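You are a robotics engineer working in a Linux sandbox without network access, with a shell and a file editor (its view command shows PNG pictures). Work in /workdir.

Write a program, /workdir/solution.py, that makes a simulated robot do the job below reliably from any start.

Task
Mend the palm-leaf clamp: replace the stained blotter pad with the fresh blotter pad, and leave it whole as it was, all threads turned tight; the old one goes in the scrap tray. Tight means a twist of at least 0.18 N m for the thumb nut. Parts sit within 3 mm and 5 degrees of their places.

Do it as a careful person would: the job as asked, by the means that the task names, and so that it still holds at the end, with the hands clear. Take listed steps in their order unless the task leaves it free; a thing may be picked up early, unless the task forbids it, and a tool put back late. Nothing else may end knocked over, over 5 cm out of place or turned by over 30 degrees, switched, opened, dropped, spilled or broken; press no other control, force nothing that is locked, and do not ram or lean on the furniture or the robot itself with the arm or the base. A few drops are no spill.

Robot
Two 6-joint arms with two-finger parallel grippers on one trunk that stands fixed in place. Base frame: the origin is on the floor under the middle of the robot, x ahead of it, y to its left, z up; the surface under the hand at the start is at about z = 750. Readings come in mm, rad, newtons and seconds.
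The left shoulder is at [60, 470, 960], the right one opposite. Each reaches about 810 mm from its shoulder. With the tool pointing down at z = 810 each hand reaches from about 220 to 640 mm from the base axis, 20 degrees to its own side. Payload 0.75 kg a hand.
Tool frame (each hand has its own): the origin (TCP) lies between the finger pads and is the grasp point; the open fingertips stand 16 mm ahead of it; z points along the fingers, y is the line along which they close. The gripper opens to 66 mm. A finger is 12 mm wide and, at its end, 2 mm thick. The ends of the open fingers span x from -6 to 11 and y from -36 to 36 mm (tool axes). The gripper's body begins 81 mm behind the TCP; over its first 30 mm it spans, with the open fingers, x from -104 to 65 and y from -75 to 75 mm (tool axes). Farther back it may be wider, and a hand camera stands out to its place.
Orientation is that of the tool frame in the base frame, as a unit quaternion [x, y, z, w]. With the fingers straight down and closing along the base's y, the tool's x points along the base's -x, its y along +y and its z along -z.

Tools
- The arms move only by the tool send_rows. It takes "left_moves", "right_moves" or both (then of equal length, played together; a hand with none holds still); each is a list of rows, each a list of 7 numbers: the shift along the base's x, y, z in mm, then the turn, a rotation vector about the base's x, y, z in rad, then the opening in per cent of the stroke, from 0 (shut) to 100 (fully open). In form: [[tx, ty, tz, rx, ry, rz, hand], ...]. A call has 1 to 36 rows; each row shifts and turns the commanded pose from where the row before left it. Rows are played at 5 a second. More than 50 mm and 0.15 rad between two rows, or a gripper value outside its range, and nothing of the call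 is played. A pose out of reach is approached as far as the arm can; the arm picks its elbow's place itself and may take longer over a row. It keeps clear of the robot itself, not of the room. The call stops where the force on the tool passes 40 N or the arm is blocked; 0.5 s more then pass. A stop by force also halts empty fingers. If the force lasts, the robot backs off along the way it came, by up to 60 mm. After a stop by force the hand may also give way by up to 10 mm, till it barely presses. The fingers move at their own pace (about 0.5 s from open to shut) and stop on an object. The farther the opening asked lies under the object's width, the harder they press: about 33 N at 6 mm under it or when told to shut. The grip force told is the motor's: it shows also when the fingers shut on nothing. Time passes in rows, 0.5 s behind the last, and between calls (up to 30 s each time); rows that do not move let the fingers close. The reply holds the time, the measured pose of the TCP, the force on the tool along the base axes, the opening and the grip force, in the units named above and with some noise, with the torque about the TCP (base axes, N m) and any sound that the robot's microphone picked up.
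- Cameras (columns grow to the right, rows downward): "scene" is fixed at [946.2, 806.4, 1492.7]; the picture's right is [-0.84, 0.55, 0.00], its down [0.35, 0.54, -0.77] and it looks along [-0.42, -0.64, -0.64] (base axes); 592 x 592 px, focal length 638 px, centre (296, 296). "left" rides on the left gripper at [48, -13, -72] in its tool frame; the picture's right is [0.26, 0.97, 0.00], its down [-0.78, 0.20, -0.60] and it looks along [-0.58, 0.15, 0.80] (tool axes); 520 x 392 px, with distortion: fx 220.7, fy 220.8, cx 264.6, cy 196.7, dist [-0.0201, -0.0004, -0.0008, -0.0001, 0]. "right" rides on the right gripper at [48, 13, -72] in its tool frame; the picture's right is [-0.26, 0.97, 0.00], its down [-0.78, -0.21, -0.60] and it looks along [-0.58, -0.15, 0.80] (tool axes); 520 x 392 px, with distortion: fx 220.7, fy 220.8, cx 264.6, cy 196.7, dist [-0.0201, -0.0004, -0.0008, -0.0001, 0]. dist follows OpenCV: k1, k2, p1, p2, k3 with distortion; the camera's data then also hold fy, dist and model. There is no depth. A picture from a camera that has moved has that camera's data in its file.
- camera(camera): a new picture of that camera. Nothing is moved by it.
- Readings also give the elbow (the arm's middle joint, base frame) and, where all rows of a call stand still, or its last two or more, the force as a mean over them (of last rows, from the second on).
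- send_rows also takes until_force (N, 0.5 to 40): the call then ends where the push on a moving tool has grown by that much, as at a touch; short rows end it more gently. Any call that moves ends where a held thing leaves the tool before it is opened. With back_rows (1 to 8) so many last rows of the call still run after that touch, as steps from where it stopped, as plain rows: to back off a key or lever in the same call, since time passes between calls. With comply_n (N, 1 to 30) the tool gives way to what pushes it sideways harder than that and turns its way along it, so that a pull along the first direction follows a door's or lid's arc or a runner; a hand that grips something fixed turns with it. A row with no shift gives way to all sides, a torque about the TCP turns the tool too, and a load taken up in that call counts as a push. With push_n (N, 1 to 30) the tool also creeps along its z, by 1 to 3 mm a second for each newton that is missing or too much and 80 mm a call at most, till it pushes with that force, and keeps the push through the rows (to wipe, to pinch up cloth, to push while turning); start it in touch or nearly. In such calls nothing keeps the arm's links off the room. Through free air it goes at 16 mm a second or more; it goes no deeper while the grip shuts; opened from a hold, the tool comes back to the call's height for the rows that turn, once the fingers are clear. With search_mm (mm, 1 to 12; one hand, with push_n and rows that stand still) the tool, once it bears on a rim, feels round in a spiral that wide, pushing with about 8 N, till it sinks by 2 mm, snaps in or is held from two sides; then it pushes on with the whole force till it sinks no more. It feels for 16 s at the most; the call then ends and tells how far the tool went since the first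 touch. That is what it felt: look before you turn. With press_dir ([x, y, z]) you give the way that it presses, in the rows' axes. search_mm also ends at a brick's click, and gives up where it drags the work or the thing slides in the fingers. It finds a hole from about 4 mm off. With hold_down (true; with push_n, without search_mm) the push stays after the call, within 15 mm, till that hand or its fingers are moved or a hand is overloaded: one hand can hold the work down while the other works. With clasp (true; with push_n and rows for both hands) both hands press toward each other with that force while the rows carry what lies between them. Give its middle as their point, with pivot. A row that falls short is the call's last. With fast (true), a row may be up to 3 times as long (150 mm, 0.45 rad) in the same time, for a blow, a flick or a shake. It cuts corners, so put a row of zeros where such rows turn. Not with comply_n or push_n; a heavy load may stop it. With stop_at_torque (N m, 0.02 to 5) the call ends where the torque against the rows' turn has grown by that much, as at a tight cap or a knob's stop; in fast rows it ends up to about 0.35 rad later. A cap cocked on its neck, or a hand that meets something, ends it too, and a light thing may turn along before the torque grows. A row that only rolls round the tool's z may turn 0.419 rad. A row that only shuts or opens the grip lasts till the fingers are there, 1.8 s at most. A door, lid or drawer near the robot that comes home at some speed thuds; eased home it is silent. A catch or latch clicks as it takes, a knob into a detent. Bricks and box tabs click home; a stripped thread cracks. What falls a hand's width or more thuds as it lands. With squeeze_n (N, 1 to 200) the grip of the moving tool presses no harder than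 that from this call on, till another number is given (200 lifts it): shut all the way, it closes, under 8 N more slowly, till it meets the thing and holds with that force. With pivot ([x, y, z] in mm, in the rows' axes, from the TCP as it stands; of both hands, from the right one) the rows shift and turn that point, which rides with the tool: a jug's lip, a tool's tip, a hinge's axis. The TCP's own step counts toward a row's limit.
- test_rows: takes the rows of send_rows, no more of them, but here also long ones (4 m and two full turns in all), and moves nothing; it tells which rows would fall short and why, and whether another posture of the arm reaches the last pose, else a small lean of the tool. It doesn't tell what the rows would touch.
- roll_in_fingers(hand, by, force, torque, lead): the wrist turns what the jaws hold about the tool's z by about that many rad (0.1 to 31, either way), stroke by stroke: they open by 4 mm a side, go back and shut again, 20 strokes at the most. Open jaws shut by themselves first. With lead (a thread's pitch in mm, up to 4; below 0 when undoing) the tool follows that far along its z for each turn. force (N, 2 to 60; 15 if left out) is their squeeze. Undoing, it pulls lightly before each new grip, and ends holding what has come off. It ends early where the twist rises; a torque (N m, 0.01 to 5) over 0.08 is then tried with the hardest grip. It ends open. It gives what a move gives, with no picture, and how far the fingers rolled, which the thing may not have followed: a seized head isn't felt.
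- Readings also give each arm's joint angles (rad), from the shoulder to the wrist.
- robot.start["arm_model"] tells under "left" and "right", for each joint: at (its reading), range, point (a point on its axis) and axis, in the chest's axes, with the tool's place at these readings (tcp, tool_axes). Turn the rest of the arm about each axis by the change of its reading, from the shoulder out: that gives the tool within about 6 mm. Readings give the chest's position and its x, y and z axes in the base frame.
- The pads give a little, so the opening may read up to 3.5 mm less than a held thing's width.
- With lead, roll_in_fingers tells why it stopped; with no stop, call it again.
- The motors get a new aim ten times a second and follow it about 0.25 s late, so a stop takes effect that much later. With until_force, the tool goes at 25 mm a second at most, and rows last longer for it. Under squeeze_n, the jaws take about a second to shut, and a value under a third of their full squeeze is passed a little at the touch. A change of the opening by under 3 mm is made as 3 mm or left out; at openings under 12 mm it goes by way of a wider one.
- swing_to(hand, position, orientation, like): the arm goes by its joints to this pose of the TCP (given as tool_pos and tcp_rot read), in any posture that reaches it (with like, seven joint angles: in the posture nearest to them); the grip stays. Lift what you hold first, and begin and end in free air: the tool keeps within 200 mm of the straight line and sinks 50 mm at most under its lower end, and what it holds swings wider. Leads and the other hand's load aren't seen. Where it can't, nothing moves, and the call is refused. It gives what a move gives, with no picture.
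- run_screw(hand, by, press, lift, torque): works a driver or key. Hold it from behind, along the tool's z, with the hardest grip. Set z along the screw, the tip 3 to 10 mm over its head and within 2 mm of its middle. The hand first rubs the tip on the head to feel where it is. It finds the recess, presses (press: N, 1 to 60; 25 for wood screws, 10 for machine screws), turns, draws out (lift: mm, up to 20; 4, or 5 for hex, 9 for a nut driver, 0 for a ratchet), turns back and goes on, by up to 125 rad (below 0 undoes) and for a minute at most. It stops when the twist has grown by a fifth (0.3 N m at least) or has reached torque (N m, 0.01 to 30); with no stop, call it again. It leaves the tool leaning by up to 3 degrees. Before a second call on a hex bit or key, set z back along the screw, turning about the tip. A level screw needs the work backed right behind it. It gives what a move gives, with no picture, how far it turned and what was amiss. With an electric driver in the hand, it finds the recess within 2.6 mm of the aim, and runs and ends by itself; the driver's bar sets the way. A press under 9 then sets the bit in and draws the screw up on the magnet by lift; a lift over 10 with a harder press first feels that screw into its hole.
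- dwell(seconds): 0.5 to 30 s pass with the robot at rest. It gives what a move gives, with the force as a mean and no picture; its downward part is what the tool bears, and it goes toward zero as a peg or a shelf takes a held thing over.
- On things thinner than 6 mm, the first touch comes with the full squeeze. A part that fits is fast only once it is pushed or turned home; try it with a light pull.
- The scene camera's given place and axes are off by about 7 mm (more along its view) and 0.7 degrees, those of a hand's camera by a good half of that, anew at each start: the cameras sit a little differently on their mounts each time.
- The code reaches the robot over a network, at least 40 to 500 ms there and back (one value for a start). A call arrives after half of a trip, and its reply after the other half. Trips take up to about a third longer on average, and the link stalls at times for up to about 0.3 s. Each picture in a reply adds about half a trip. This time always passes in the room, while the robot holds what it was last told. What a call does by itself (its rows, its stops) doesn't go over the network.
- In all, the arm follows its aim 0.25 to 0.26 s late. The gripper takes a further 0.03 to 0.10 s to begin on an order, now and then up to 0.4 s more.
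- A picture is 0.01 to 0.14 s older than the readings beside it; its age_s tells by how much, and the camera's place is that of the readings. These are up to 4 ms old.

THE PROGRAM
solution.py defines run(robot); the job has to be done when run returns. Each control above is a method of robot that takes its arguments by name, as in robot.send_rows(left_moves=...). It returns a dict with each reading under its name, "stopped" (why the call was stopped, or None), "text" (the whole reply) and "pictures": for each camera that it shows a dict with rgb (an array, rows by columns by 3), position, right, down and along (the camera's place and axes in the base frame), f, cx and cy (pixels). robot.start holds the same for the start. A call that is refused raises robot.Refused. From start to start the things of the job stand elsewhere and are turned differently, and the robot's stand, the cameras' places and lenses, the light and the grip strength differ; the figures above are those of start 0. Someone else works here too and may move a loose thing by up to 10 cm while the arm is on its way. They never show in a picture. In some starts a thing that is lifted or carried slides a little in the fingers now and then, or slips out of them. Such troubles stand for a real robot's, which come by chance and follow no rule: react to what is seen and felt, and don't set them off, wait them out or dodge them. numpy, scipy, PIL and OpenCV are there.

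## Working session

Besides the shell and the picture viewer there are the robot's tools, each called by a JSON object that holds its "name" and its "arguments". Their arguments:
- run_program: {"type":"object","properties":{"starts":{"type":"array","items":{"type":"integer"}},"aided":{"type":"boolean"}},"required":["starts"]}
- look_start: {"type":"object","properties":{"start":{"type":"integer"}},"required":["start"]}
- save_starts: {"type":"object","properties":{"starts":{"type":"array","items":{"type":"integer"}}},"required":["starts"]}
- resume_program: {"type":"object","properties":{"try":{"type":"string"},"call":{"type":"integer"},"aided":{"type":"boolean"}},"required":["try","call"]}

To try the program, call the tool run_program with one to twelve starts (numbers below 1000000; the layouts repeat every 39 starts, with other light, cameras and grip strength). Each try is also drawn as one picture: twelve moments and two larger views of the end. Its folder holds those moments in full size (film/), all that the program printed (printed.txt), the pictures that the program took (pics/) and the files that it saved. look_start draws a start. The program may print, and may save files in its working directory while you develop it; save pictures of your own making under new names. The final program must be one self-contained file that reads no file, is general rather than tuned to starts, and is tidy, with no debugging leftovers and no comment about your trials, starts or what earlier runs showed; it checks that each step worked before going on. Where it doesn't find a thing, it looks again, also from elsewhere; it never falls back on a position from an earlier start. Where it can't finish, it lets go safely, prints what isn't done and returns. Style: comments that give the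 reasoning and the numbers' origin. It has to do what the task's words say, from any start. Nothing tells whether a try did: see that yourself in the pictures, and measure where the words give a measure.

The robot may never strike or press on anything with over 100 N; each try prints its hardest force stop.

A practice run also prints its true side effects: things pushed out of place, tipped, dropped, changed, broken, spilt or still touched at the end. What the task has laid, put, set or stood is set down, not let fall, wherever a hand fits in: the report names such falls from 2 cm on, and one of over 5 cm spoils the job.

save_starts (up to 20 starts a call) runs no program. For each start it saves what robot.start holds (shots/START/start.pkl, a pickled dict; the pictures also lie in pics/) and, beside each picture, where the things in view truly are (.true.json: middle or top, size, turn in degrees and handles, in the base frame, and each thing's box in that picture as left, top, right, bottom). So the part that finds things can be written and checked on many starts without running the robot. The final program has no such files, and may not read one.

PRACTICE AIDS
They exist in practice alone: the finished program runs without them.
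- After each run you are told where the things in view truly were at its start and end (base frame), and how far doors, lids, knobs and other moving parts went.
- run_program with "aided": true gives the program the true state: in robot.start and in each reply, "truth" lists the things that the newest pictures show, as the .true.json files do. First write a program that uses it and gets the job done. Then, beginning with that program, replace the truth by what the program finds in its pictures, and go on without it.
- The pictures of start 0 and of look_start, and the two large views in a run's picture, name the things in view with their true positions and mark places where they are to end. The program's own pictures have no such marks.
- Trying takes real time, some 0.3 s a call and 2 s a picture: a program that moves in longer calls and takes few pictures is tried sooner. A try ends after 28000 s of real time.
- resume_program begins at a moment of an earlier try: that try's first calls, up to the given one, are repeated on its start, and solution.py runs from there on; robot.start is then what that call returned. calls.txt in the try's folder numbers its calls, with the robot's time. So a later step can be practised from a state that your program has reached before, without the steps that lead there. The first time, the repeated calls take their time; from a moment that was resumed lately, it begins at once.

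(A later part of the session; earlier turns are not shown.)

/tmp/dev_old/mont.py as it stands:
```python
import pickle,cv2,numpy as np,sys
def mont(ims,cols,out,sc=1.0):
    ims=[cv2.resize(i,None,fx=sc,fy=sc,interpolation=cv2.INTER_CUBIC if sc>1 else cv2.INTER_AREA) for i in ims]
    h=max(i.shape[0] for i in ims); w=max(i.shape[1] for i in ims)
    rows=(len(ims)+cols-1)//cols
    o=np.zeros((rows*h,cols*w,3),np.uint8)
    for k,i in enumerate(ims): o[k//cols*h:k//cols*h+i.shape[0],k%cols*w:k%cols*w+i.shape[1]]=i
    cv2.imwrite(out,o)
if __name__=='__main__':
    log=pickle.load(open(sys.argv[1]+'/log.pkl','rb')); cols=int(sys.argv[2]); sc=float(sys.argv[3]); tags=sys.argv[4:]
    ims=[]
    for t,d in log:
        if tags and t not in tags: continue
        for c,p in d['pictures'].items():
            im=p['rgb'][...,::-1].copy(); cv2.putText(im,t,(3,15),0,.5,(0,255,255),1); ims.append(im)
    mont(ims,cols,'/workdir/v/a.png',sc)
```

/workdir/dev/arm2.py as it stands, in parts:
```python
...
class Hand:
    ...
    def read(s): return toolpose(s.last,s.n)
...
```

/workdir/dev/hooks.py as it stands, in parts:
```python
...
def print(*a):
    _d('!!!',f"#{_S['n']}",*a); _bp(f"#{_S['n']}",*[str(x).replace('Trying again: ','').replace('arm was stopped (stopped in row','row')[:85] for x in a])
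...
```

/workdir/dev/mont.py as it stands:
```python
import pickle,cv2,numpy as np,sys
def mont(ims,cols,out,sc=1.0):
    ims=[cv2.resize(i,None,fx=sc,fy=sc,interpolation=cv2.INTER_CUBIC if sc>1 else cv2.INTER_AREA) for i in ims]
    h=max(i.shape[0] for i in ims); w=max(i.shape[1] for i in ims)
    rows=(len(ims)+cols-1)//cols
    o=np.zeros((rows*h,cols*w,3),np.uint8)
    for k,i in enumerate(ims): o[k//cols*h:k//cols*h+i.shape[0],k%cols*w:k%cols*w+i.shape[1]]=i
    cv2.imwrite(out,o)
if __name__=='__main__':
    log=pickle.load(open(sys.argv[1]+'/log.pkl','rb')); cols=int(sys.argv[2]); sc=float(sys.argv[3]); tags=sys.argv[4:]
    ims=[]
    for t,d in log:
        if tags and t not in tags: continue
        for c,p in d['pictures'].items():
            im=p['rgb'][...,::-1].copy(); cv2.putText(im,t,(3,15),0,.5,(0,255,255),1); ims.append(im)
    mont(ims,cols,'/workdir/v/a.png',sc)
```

```bash
cd /workdir && cat dev/ed.py dev/un.py dev/pics.py dev/tl.py; ls runs | tail -20; cat dev/hooks.py
```

```text
g,v,r,j='dev/p1_geo.py','dev/p2_vis.py','dev/p3_arm.py','dev/p4_job.py'
def sub(f,a,b):
    s=open(f).read(); assert s.count(a)==1,(f,a[:80],s.count(a)); open(f,'w').write(s.replace(a,b))
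def cut(f,a,z,b):
    """replace from the start of a up to (not including) z"""
    s=open(f).read(); assert s.count(a)==1,(f,a[:80],s.count(a)); i=s.index(a); k=s.index(z,i+1); open(f,'w').write(s[:i]+b+s[k:])
"""un.py PREFIX..: per unscrewing: strokes, true cumulative turn at each sighting, pulls, thuds"""
import sys,glob,re,numpy as np
n=0;th=0;rows=[]
for p in sys.argv[1:]:
  for f in sorted(glob.glob(f'/workdir/runs/{p}*/dbg.txt')):
    t=open(f).read()
    for part in t.split('STEP ')[1:]:
        if not re.match(r'take the \w+ nut off',part): continue
        part=re.split(r' set_down | recover ',part)[0]
        yaw=-90;cum=0;out=[];k=0
        for l in part.split('\n'):
            m=re.search(r'see . \w+ nut.*OK.*true \[(.*)\] (\S+) (\d+) err',l)
            if m:
                y=float(m[2]); d=(y-yaw+60)%360-60; cum+=d; yaw=y; z=m[1].split(',')[2]
                if d>20: out.append(f'{cum/360:.2f}/{z.strip()[1:3]}'+('t'+m[3] if m[3]!='0' else ''))
            if 'sweep' in l and float(l.split('gap')[1])<30: k+=1
            if 'pull' in l: out.append(f'P{k}'+('+' if 'True' in l else '-'))
            if 'thud' in l: out.append('THUD'); th+=1
        n+=1; rows.append((f.split('/')[-2],part[9:14],k,out[-6:]))
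print(n,'unscrewings',th,'thuds')
for r in rows:
    if len(sys.argv)<3 or 'THUD' in r[3] or sum(x[0]=='P' for x in r[3])!=1: print(*r[:3],*r[3])
"""pics.py RUN cols scale [call numbers...] -> v/a.png (pictures of a run, labelled by camera-call number)"""
import sys,glob,cv2,re
sys.path.insert(0,'/workdir/dev')
from mont import mont
run=sorted(glob.glob('/workdir/runs/'+sys.argv[1]+'*'))[0]; cols=int(sys.argv[2]); sc=float(sys.argv[3]); want=[int(a) for a in sys.argv[4:]]
fs=[f for f in sorted(glob.glob(run+'/pics/*.png'),key=lambda f:int(f.split('/')[-1].split('_')[0])) if not f.split('/')[-1].startswith('000')]
calls=[int(l.split()[0]) for l in open(run+'/calls.txt') if l.strip().endswith('camera')]
calls=calls[len(calls)-len(fs):] if len(calls)>=len(fs) else calls
ims=[]
for c,f in zip(calls,fs):
    if want and c not in want: continue
    im=cv2.imread(f); cv2.putText(im,f'{c} {f.split("_")[-1][0]}',(3,18),0,.6,(0,255,255),2); ims.append(im)
mont(ims,cols,'/workdir/v/a.png',sc)
"""tl.py RUN a b: tool pose (read) at each picture of a run"""
import sys,glob,json,numpy as np
run='/workdir/runs/'+sys.argv[1]; a,b=int(sys.argv[2]),int(sys.argv[3])
fs=[f for f in sorted(glob.glob(run+'/pics/*.json'),key=lambda f:int(f.split('/')[-1].split('_')[0])) if not f.split('/')[-1].startswith('000') and 'true' not in f]
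calls=[(int(l.split()[0]),float(l.split()[1])) for l in open(run+'/calls.txt') if l.strip().endswith('camera')]
calls=calls[len(calls)-len(fs):]
for (c,t),f in zip(calls,fs):
    if not a<=c<=b: continue
    d=json.load(open(f)); s=1 if 'left' in f else -1
    R=np.array([d['right'],d['down'],d['along']]).T
    M=np.array([[.26*s,.97,0],[-.78,.2*s,-.6],[-.58,.15*s,.8]]).T
    T=R@np.linalg.inv(M); p=np.array(d['position'])-T@np.array([48,-13*s,-72])
    head=np.degrees(np.arctan2(-T[0,1],T[1,1])); lean=np.degrees(np.arccos(np.clip(-T[2,2]/np.linalg.norm(T[:,2]),-1,1)))
    print(f"{c}{'L' if s>0 else 'R'} {p[0]:.0f},{p[1]:.0f},{p[2]:.0f} h{head:.0f} l{lean:.0f}",end=' | ')
print()
039_start149
039_start88
040_start1000
040_start1001
040_start1002
040_start1004
040_start1005
040_start1012
040_start1013
040_start1014
040_start1016
040_start1024
040_start1025
040_start1036
041_start1001
041_start1002
041_start1005
041_start1012
041_start1013
041_start1036

# ======== DEV HOOKS
import pickle as _pk, copy as _cp, time as _tm, os as _os, traceback as _tb
np.set_printoptions(precision=2,suppress=True,linewidth=250)
_LOG=[]; _LAG=[]; _S=dict(truth=None,n=0,match=[],job=None,pic=None,f=None,extra=0)
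_bp=print
def _d(*a):
    if _S['f'] is None: _S['f']=open('dbg.txt','w')
    _bp(*a,file=_S['f'],flush=True)
def print(*a):
    _d('!!!',f"#{_S['n']}",*a); _bp(f"#{_S['n']}",*[str(x).replace('Trying again: ','').replace('arm was stopped (stopped in row','row')[:85] for x in a])
_NAMES={'clamp':'clamp bed','stained pad':'stained blotter pad','fresh pad':'fresh blotter pad','top pad':'blotter pad','pale bundle':'pale leaf bundle','board':'clamp board','scrap tray':'scrap tray','left nut':'thumb nut','right nut':'thumb nut'}
class _Rob:
    def __init__(s,r): s.r=r; s.start=r.start; s.Refused=r.Refused
    def __getattr__(s,n):
        def f(**k):
            d=getattr(s.r,n)(**k); _S['n']+=1
            if n=='camera':
                _S['truth']=d.get('truth'); p=dict(d['pictures'][k['camera']]); p['rgb']=cv2.imencode('.png',p['rgb'])[1]; _S['pic']=p
            else: _S['t']=d.get('t')
            if d.get('stopped'): _d('   STOP',_S['n'],d['stopped'][:90])
            for l in d.get('text','').split('\n'):
                if 'sound' in l or 'heard' in l or 'short' in l or 'reach' in l: _d('   SOUND',_S['n'],l[:200])
            return d
        return f
def _true(thing,near=None):
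    c=[t for t in _S['truth'] or [] if t['name']==_NAMES.get(thing.name) and 'centre' in t]
    if not c: return None
    if near is not None: c.sort(key=lambda t:np.linalg.norm(np.array(t['centre'])-near))
    return c[0]
def _tt(thing,near):
    t=_true(thing,near); return '' if t is None else f"true {t['centre']} {t['yaw']} {t['tilt']}"
_match=match
def match(view,thing,place,x,prior,expected=None):
    r=_match(view,thing,place,x,prior,expected); _S['match'].append((round(float(r[2]),2),int(r[0]@prior@r[0]))); return r
_locate=Arm.locate
def locate(self,thing,radius=15.,turn=.12,still=False,view=None,around=None):
    view=view or self.view(); _S['match']=[]; st=_pk.dumps((self,thing)); t0=_tm.process_time()
    ok=_locate(self,thing,radius,turn,still,view,around)
    _LOG.append(dict(kind='locate',n=_S['n'],pic=_S['pic'],state=st,args=(radius,turn,still),around=around,ok=ok,truth=_S['truth'],gap=view.gap,joints=view.joints,pose=thing.pose))
    P=thing.pose
    _d(f"  #{_S['n']} see {self.name[0]} {thing.name}",'still' if still else '','askew' if thing.askew else '',sorted(_S['match'])[::-1][:2],'OK' if ok else 'FAIL',
      *([] if P is None else [P[:3,3].round(1),round(np.degrees(yaw_of(P)),1)]),_tt(thing,None if P is None else P[:3,3]),'err',np.degrees(self.error).round(2),f'{_tm.process_time()-t0:.1f}s')
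    return ok
Arm.locate=locate
_check=Arm.check_hold
def check_hold(self):
    _S['match']=[]; st=_pk.dumps((self,self.held)); H=self.hold; ok=None
    try:
        ok=_check(self); return ok
    finally:
        _LOG.append(dict(kind='hold',n=_S['n'],pic=_S['pic'],state=st,truth=_S['truth'],gap=self.gap(),joints=self.read_joints(),hold=self.hold))
        x=untwist(inverse(H)@self.hold); P=self.held_pose(); c=apply(P,(0,0,self.held.height/2))
        _d(f"  #{_S['n']} hold {self.held.name}",_S['match'],'OK' if ok else 'FAIL','gap',self.gap(),'moved',x[:3].round(1),np.degrees(x[3:]).round(1),'at',c.round(1),'tilt',np.degrees(P[:2,2]).round(1),_tt(self.held,c))
Arm.check_hold=check_hold
_fo=Arm.follow
def follow(self,path,noise=None,settle=False):
    j0=self.read_joints(); num=self.lag.numbers.copy(); d0=self.drag.copy()
    try: _fo(self,path,noise,settle)
    finally:
        _LAG.append(dict(n=_S['n'],arm=self.name,start=j0,path=np.array(path)-self.error,end=self.read_joints(),cmd=self.read_joints(self.command),noise=noise,settle=settle,drag=self.drag.copy(),drag0=d0,F=self.reply[self.name+'_ft_force'],
            num=num,lever=self.lever(path[-1]),held=self.held and self.held.name,adrift=self.adrift))
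        T=self.forward(path[-1]); R=self.tool()
        _d(f"     #{_S['n']} {'down' if settle else 'move'}{'' if noise else '*'}",self.name[0],T[:3,3].round(0),'miss',(R[:3,3]-T[:3,3]).round(1),np.degrees(rotvec(R[:3,:3]@T[:3,:3].T)).round(1),'F',self.reply[self.name+'_ft_force'],'r',int(self.stretch(T)))
Arm.follow=follow
_sw=Arm.sweep
def sweep(self,poses):
    _sw(self,poses); T=self.tool()
    _d(f"     #{_S['n']} sweep",(T[:3,3]-poses[-1][:3,3]).round(1),np.degrees(rotvec(T[:3,:3]@poses[-1][:3,:3].T)).round(1),'F',self.reply[self.name+'_ft_force'],'Mz',self.reply[self.name+'_moment'][2],'gap',self.gap())
Arm.sweep=sweep
_gr=Arm.grip
def grip(self,thing):
    b=self.tool()[:3,3]
    try: _gr(self,thing)
    finally: _d(f"     #{_S['n']} grip",thing.name,'gap',self.gap(),'force',self.reply[self.name+'_grip_force'],'moved',(self.tool()[:3,3]-b).round(1))
Arm.grip=grip
def _gs(self):
    d=dict(self.__dict__); d.pop('robot',None); d['reply']={k:v for k,v in d['reply'].items() if k not in('pictures','truth','text','arm_model')}; return d
Arm.__getstate__=_gs
Job.__getstate__=lambda s:{k:v for k,v in s.__dict__.items() if k not in('robot','mishaps')}
def _wrap(name):
    f=getattr(Job,name)
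    def g(self,*a,**k):
        _d(f"#{_S['n']} t={_S.get('t')} {name}",[getattr(x,'name','') for x in a if hasattr(x,'name')])
        if name=='recover': _pk.dump((self,_S['n'],True),open(f"ck_{_S['n']}.pkl",'wb'))
        r=f(self,*a,**k)
        if name=='survey': cv2.imwrite('map.png',cv2.resize((255*self.blocked).astype('u1'),None,fx=4,fy=4,interpolation=0))
        if name=='find_again': _d('   TRUTH',[(t['name'],t['centre'],t.get('yaw'),t.get('tilt')) for t in _S['truth'] or [] if 'centre' in t])
        return r
    g.__name__=name; setattr(Job,name,g)
for _n in 'pull_clear look_round stand_up survey search calibrate take_plate set_down sight_posts put_on_posts unscrew start_thread tighten take_nut recover find_again empty_hands give_up'.split():
    if hasattr(Job,_n): _wrap(_n)
_att=Job.attempt
def attempt(self,step,*things):
    _d(f"=== #{_S['n']} t={_S.get('t')} STEP",self.steps[0][0]); _pk.dump((self,_S['n'],False),open(f"ck_{_S['n']}.pkl",'wb')); _att(self,step,*things)
Job.attempt=attempt
_co=Job.comes_off
def comes_off(self,arm,*a):
    b=arm.tool()[:3,3]; r=_co(self,arm,*a); _d('     pull',r,(arm.tool()[:3,3]-b).round(1),'grip',arm.reply[arm.name+'_grip_force']); return r
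Job.comes_off=comes_off
_op=on_posts
def on_posts(view,camera,clamp):
    P=_op(view,camera,clamp); _d('     posts',(untwist(inverse(clamp.pose)@P)[[0,1,5]]*[1,1,57.3]).round(2),P[:2,3].round(1),round(np.degrees(yaw_of(P)),2)); return P
_CK=None
def _run(robot,orig=run):
    if _CK is None: return orig(robot)
    import base64,zlib
    job,_S['n'],rec=_pk.loads(zlib.decompress(base64.b64decode(_CK)))
    job.robot=robot; job.mishaps=(Mishap,robot.Refused,ValueError,cv2.error); job.__dict__.setdefault('failed',[])
    for a in job.arms: a.robot=robot
    _patch(job)
    if rec:
        step,*things=job.steps[0][1:]; first=[1]
        def again(*things):
            if first: first.pop(); raise Mishap('resumed')
            return step(*things)
        name=job.steps[0][0]; _att(job,again,*things) if _S.get('safe',0) else None
        if not _S.get('safe',0):
            try: _att(job,again,*things)
            except Failure as f: print('FAILURE',f); return job.give_up()
        job.steps.pop(0)
    job.work()
def _patch(job): pass
def run(robot):
    import sys,types
    m=types.ModuleType('sol'); m.__dict__.update(globals()); sys.modules['sol']=m
    for c in (Arm,Thing,Tray,Plate,Nut,Clamp,Job,View,Lag): c.__module__='sol'
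    try: _run(_Rob(robot))
    except Exception:
        _d(_tb.format_exc()); _bp(_tb.format_exc()[-500:])
    finally: _pk.dump(_LOG,open('log.pkl','wb')); _pk.dump(_LAG,open('lag.pkl','wb')); _d('END',_S.get('t'),_tm.process_time()); _bp('END',_S.get('t'))
Job.look_over=Job.finish
```

```bash
cd /workdir && python dev/un.py 041; python dev/un.py 039 | head -30; python dev/tl.py 040_start1012 405 495; python dev/tl.py 040_start1013 760 940
```

```text
12 unscrewings 1 thuds
041_start1001 left  12 3.44/48 3.94/49 4.43/49 4.93/50 5.43/50 P12+
041_start1001 right 23 4.56/49 4.80/50 5.05/50 5.31/50 5.56/50 THUD
041_start1002 left  12 3.44/48 3.94/49 4.44/49 4.94/50 5.44/50 P12+
041_start1002 right 12 3.50/48 4.01/49 4.51/49 5.01/50 5.51/50 P12+
041_start1005 left  12 3.49/48 3.99/49 4.49/49 4.99/50 5.48/50 P12+
041_start1005 right 12 3.49/48 3.99/49 4.48/49 4.98/50 5.44/50 P12+
041_start1012 left  12 3.48/48 3.98/49 4.46/49 4.94/50 5.44/50 P12+
041_start1012 right 24 4.82/50 5.07/50 5.32/50 5.57/50 5.82/50 P24+
041_start1013 left  12 3.43/48 3.93/49 4.42/49 4.92/50 5.43/50 P12+
041_start1013 right 24 4.80/50 5.05/50 5.30/50 5.55/50 5.80/50 P24+
041_start1036 left  12 3.43/48 3.93/49 4.43/49 4.93/50 5.43/50 P12+
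041_start1036 right 12 3.50/48 4.01/49 4.51/49 5.01/50 5.51/50 P12+
24 unscrewings 0 thuds
039_start108 left  12 3.48/48 3.98/49 4.44/49 4.94/50 5.44/50 P12+
039_start108 right 12 3.48/48 3.97/49 4.44/49 4.94/50 5.44/50 P12+
039_start117 left  12 3.44/48 3.93/49 4.43/49 4.93/50 5.43/50 P12+
039_start117 right 24 4.79/50 5.04/50 5.29/50 5.54/50 5.79/50 P24+
039_start118 left  12 3.44/48 3.94/49 4.43/49 4.93/50 5.43/50 P12+
039_start118 right 24 4.76/49 5.01/50 5.27/50 5.52/50 5.79/50 P24+
039_start119 left  12 3.48/48 3.98/49 4.48/49 4.94/50 5.44/50 P12+
039_start119 right 24 4.69/49 4.94/50 5.19/50 5.44/50 5.69/50 P24+
039_start121 left  12 3.44/48 3.94/49 4.44/49 4.93/50 5.43/50 P12+
039_start121 right 12 3.44/48 3.94/49 4.44/49 4.94/50 5.43/50 P12+
039_start128 left  12 3.44/48 3.94/49 4.44/49 4.94/50 5.44/50 P12+
039_start128 right 24 4.71/49 4.95/50 5.21/50 5.46/50 5.71/50 P24+
039_start129 left  12 3.44/48 3.94/49 4.44/49 4.93/50 5.43/50 P12+
039_start129 right 12 3.52/48 4.02/49 4.52/49 5.02/50 5.53/50 P12+
039_start131 left  12 3.48/48 3.94/49 4.44/49 4.94/50 5.43/50 P12+
039_start131 right 24 4.80/50 5.05/50 5.30/50 5.55/50 5.80/50 P24+
039_start139 left  12 3.44/48 3.94/49 4.44/49 4.94/50 5.44/50 P12+
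039_start139 right 12 3.50/48 4.00/49 4.50/49 5.00/50 5.50/50 P12+
039_start146 left  12 3.44/48 3.94/49 4.44/49 4.94/50 5.44/50 P12+
039_start146 right 12 3.48/48 3.96/49 4.44/49 4.94/50 5.44/50 P12+
039_start149 left  12 3.48/48 3.95/49 4.44/49 4.94/50 5.44/50 P12+
039_start149 right 12 3.49/48 3.99/49 4.48/49 4.98/50 5.45/50 P12+
039_start88 left  12 3.48/48 3.97/49 4.47/49 4.94/50 5.44/50 P12+
039_start88 right 12 3.49/48 3.98/49 4.48/49 4.98/50 5.47/50 P12+
405L 356,-34,780 h-96 l3 | 407L 308,-60,823 h-97 l4 | 412L 309,-59,780 h-97 l4 | 416L 308,-60,798 h-97 l4 | 418L 515,138,876 h-94 l3 | 425L 517,135,862 h-95 l3 | 427L 516,135,875 h-94 l3 | 430L 514,135,856 h-95 l2 | 432L 514,135,852 h-95 l2 | 434L 514,135,852 h-95 l2 | 436L 515,136,876 h-95 l2 | 440L 515,135,856 h-95 l2 | 442L 514,135,852 h-95 l2 | 444L 514,135,851 h-95 l2 | 446L 515,134,876 h-95 l2 | 449L 513,137,855 h-95 l1 | 451L 514,136,847 h-95 l2 | 453L 512,136,842 h-96 l6 | 455L 513,137,865 h-95 l6 | 459L 510,137,849 h-96 l15 | 461L 510,137,846 h-96 l15 | 463L 510,137,846 h-96 l16 | 465L 511,138,869 h-96 l16 | 468L 513,136,855 h-96 l16 | 470L 513,137,870 h-95 l16 | 473L 509,137,849 h-96 l16 | 475L 509,137,845 h-96 l17 | 477L 509,137,845 h-96 l18 | 479L 509,137,869 h-96 l17 | 483L 511,135,854 h-96 l18 | 485L 511,135,868 h-96 l18 | 488L 512,136,854 h-96 l19 | 493L 343,-19,790 h-97 l19 | 
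760L 459,126,860 h-0 l1 | 770L 460,126,859 h-133 l1 | 774L 455,-5,898 h-5 l19 | 776L 454,-3,867 h-5 l20 | 778L 293,91,824 h-90 l19 | 780L 293,87,780 h-90 l19 | 782L 293,87,772 h-90 l19 | 785L 294,88,802 h-90 l18 | 787L 456,-2,885 h-4 l20 | 797L 457,-5,887 h-5 l20 | 807L 457,-4,884 h-5 l20 | 822L 457,-4,885 h-5 l21 | 832L 457,-4,886 h-5 l20 | 844L 455,-4,888 h-5 l20 | 860L 457,-4,883 h-5 l20 | 875L 457,-3,886 h-5 l20 | 890L 457,-3,881 h-5 l20 | 901L 292,89,796 h-90 l19 | 908L 294,88,823 h-90 l20 | 910L 457,-5,901 h-5 l20 | 912L 447,-3,865 h-5 l19 | 914L 293,88,824 h-90 l19 | 917L 293,91,779 h-90 l18 | 919L 292,89,774 h-90 l18 | 921L 294,89,774 h-90 l19 | 923L 292,92,772 h-90 l18 | 925L 292,90,772 h-90 l18 | 928L 291,89,803 h-90 l18 | 930L 449,-2,881 h-4 l19 | 
```

```bash
cd /workdir && python dev/pics.py 040_start1012 3 0.9 418 425 432 444 451 453 459 463 475 && cp v/a.png v/a1.png && python dev/pics.py 040_start1013 3 0.9 774 776 787 797 822 890 910 912 930 && cp v/a.png v/a2.png; cat runs/040_start1012/printed.txt; cat runs/040_start1013/printed.txt
```

```text
Trying again: the left hand doesn't get where it is sent.
Trying again: the fresh pad doesn't go onto the posts.
Trying again: the left arm was stopped (stopped in row 13 (left hand): the force on the tool passed its limit at 40 N (the readings are from after the stop); the commanded pose is now the measured one).
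Trying again: the left arm was stopped (stopped in row 7 (left hand): the held thing left the tool; the commanded pose is now the measured one).
Trying again: the left arm was stopped (stopped in row 8 (left hand): the held thing left the tool; the commanded pose is now the measured one).
Trying again: the left hand can't get round the fresh pad.
Trying again: the right nut doesn't take its thread.
```

View /workdir/v/a1.png

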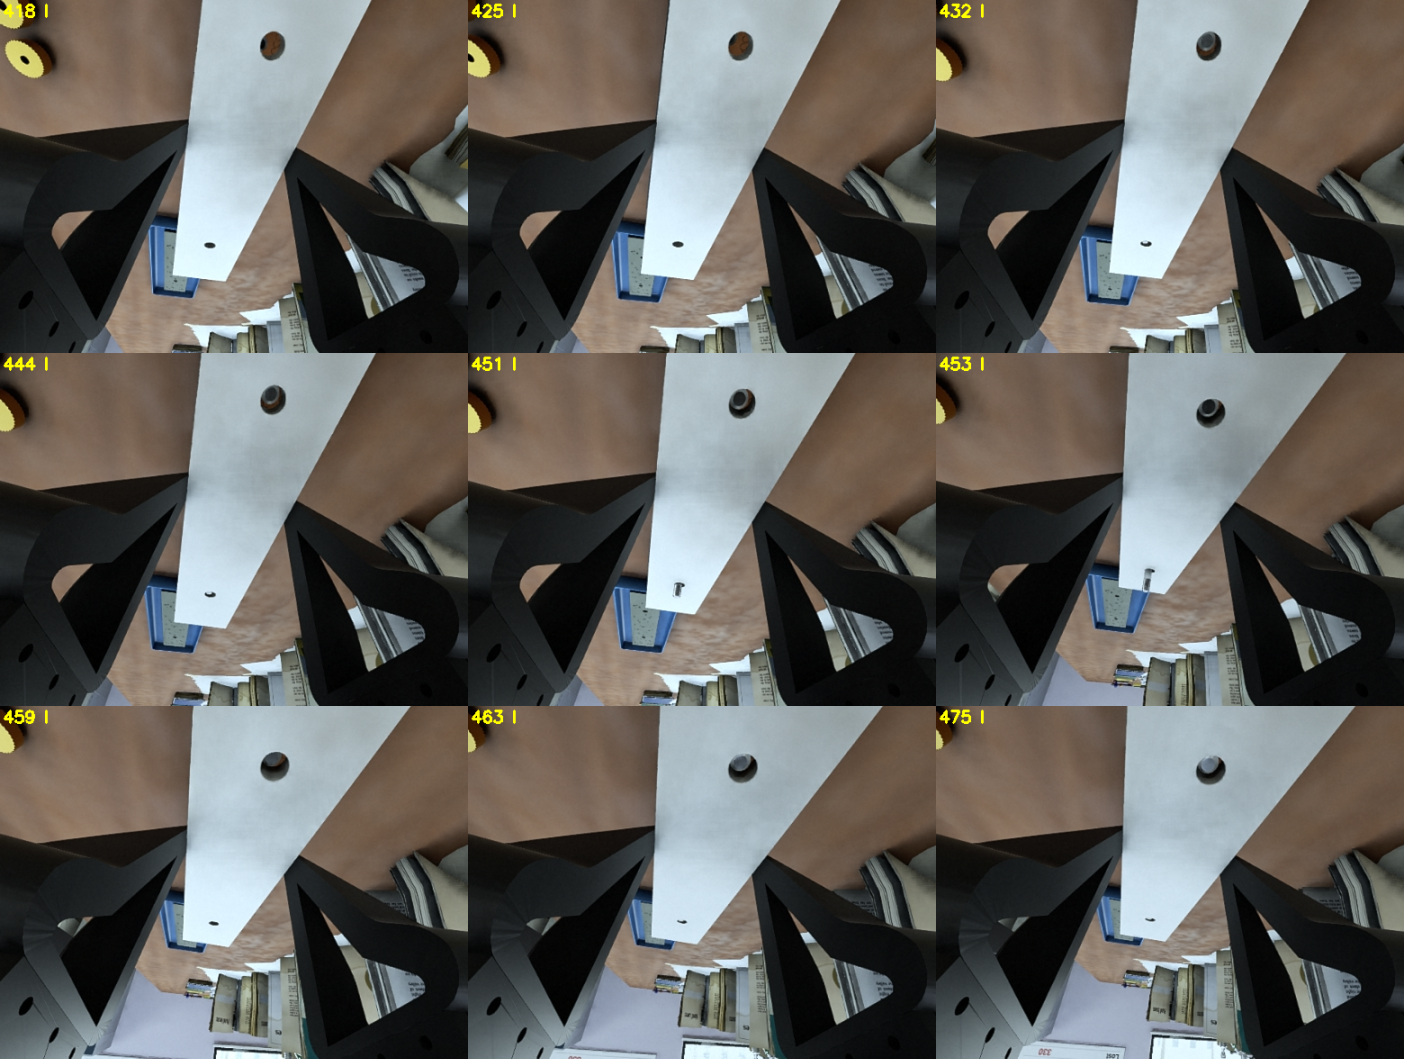

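View /workdir/v/a2.png

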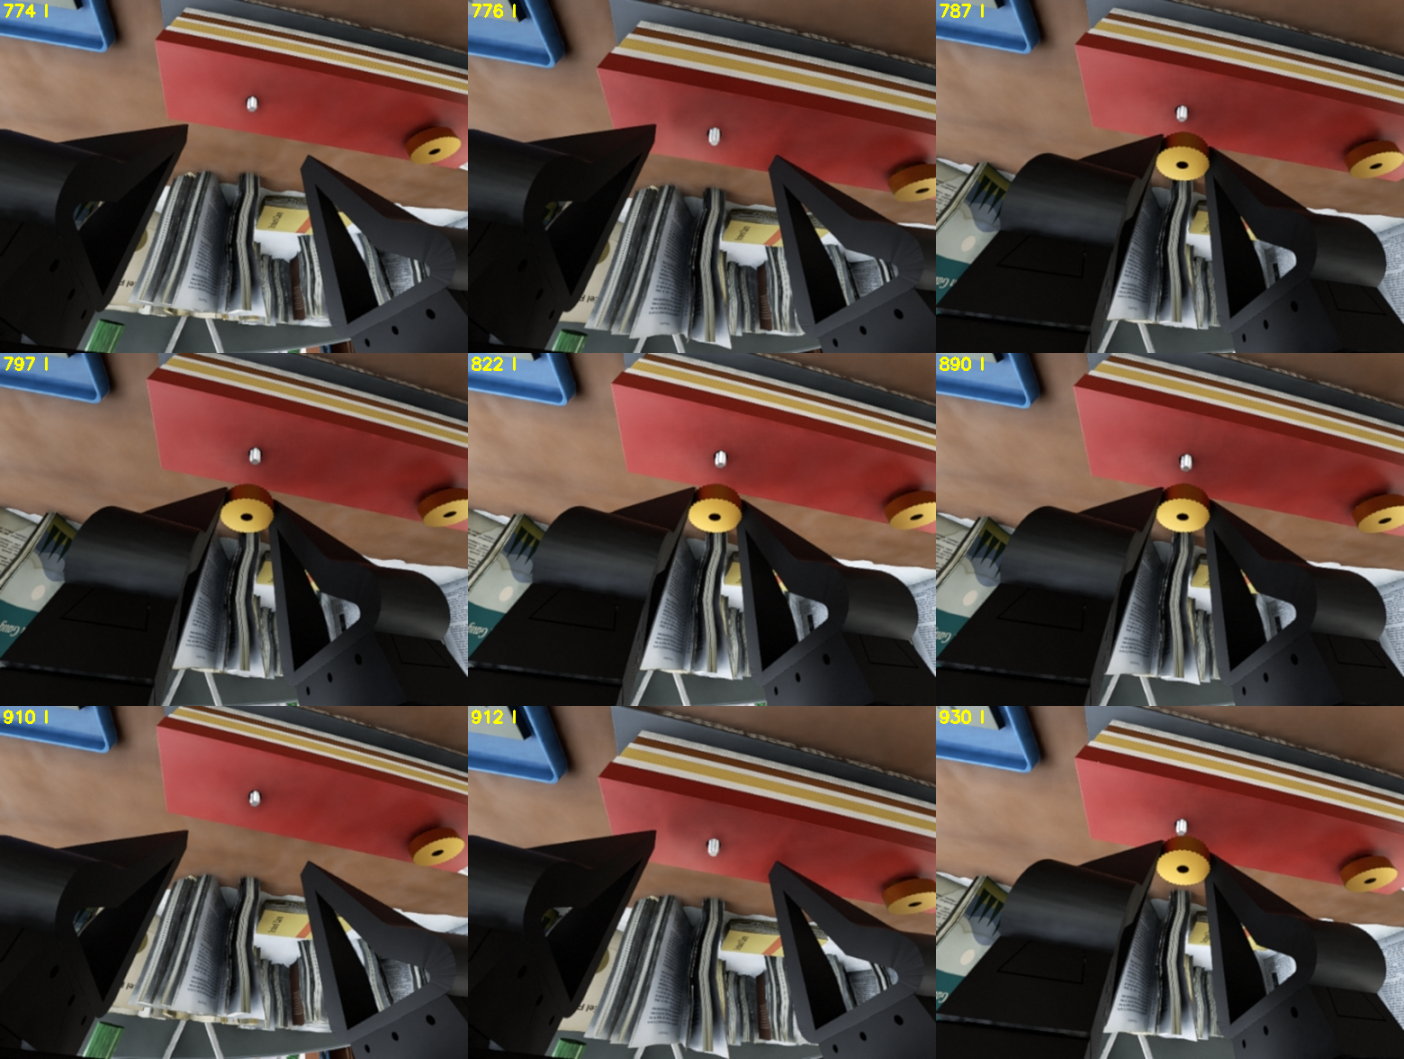

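```bash
cd /workdir && cat > dev/aims.py <<'EOF'
"""aims.py PREFIX..: number of tries per put_on_posts / start_thread"""
import sys,glob,re,collections
C={'plate':collections.Counter(),'nut':collections.Counter()}
for p in sys.argv[1:]:
  for f in sorted(glob.glob(f'/workdir/runs/{p}*/dbg.txt')):
    t=open(f).read()
    for m in re.finditer(r'#(\d+) t=\S+ (put_on_posts|start_thread) (.*)\n',t):
        rest=t[m.end():]
        rest=re.split(r'\n===|\n!!!| tighten ',rest)[0]
        n=len(re.findall(r'down\* ',rest))
        k='plate' if m[2]=='put_on_posts' else 'nut'
        C[k][n]+=1
        if n>2: print(f.split('/')[-2],m[1],m[3],n)
for k in C: print(k,sorted(C[k].items()))
EOF
python dev/aims.py 030 036 039 041; grep -n -i "hardest" -r runs/040_start1012 --include=*.txt | head; ls runs/040_start1012; sed -n 486,500p runs/040_start1012/calls.txt
```

```text
030_start40 372 ['left', 'fresh pad'] 3
030_start40 452 ['left', 'top pad'] 3
030_start89 980 ['left', 'right nut'] 6
036_start107 326 ['left', 'fresh pad'] 4
036_start78 434 ['left', 'pale bundle'] 3
036_start79 385 ['left', 'fresh pad'] 5
039_start128 408 ['left', 'fresh pad'] 4
039_start128 506 ['left', 'top pad'] 3
039_start131 546 ['left', 'left nut'] 3
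039_start139 544 ['right', 'right nut'] 4
041_start1012 518 ['left', 'top pad'] 3
041_start1013 549 ['left', 'top pad'] 5
041_start1036 391 ['right', 'board'] 4
041_start1036 656 ['right', 'right nut'] 3
plate [(0, 8), (1, 111), (2, 31), (3, 5), (4, 3), (5, 2)]
nut [(0, 11), (1, 68), (2, 6), (3, 2), (4, 1), (6, 1)]
calls.txt
film
film.png
pics
printed.txt
solution.py
486 820.6 s send_rows
487 824.4 s send_rows
488 824.5 s camera
489 826.0 s send_rows
490 826.8 s send_rows
491 828.8 s send_rows
492 832.6 s send_rows
493 832.7 s camera
494 837.1 s send_rows
495 841.1 s send_rows
496 841.9 s send_rows
497 842.9 s send_rows
498 844.5 s send_rows
499 844.6 s camera
500 848.4 s send_rows
```

```bash
cd /workdir && python dev/tl.py 040_start1012 488 560; sed -n 500,530p runs/040_start1012/calls.txt | tr '\n' ';'; python dev/pics.py 040_start1012 3 0.7 488 493 499 503 504 505 506 507 508 509 510 511 512 513 514 515 516 517 518 519 520 521 522 523 524 525
```

```text
488L 512,136,854 h-96 l19 | 493L 343,-19,790 h-97 l19 | 499L 345,-24,806 h-97 l21 | 501L 518,137,898 h-93 l6 | 503L 516,134,867 h-94 l6 | 505L 514,135,864 h-94 l6 | 507L 351,-28,825 h-95 l6 | 510L 354,-28,781 h-95 l6 | 514L 354,-26,796 h-95 l6 | 516L 516,136,876 h-93 l6 | 520L 515,134,857 h-94 l6 | 522L 515,134,849 h-94 l6 | 524L 516,134,844 h-94 l8 | 526L 515,135,869 h-93 l8 | 533L 514,132,857 h-93 l13 | 535L 515,133,843 h-94 l12 | 537L 515,133,829 h-94 l12 | 539L 514,134,814 h-94 l12 | 541L 516,133,809 h-94 l12 | 545L 516,133,852 h-94 l12 | 547L 517,136,899 h-93 l6 | 549L 516,135,871 h-94 l6 | 551L 515,135,869 h-94 l6 | 553L 341,321,859 h-96 l4 | 556L 337,319,810 h-97 l4 | 560L 336,318,813 h-97 l4 | 
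500 848.4 s send_rows;501 848.4 s camera;502 850.3 s send_rows;503 850.3 s camera;504 852.0 s send_rows;505 852.0 s camera;506 855.9 s send_rows;507 856.0 s camera;508 859.0 s send_rows;509 861.6 s send_rows;510 861.7 s camera;511 865.7 s send_rows;512 867.0 s send_rows;513 869.0 s send_rows;514 869.1 s camera;515 872.9 s send_rows;516 872.9 s camera;517 875.6 s send_rows;518 878.2 s send_rows;519 882.0 s send_rows;520 882.1 s camera;521 883.6 s send_rows;522 883.7 s camera;523 885.0 s send_rows;524 885.0 s camera;525 886.9 s send_rows;526 887.0 s camera;527 889.7 s send_rows;528 892.3 s send_rows;529 894.9 s send_rows;530 897.7 s send_rows;
```

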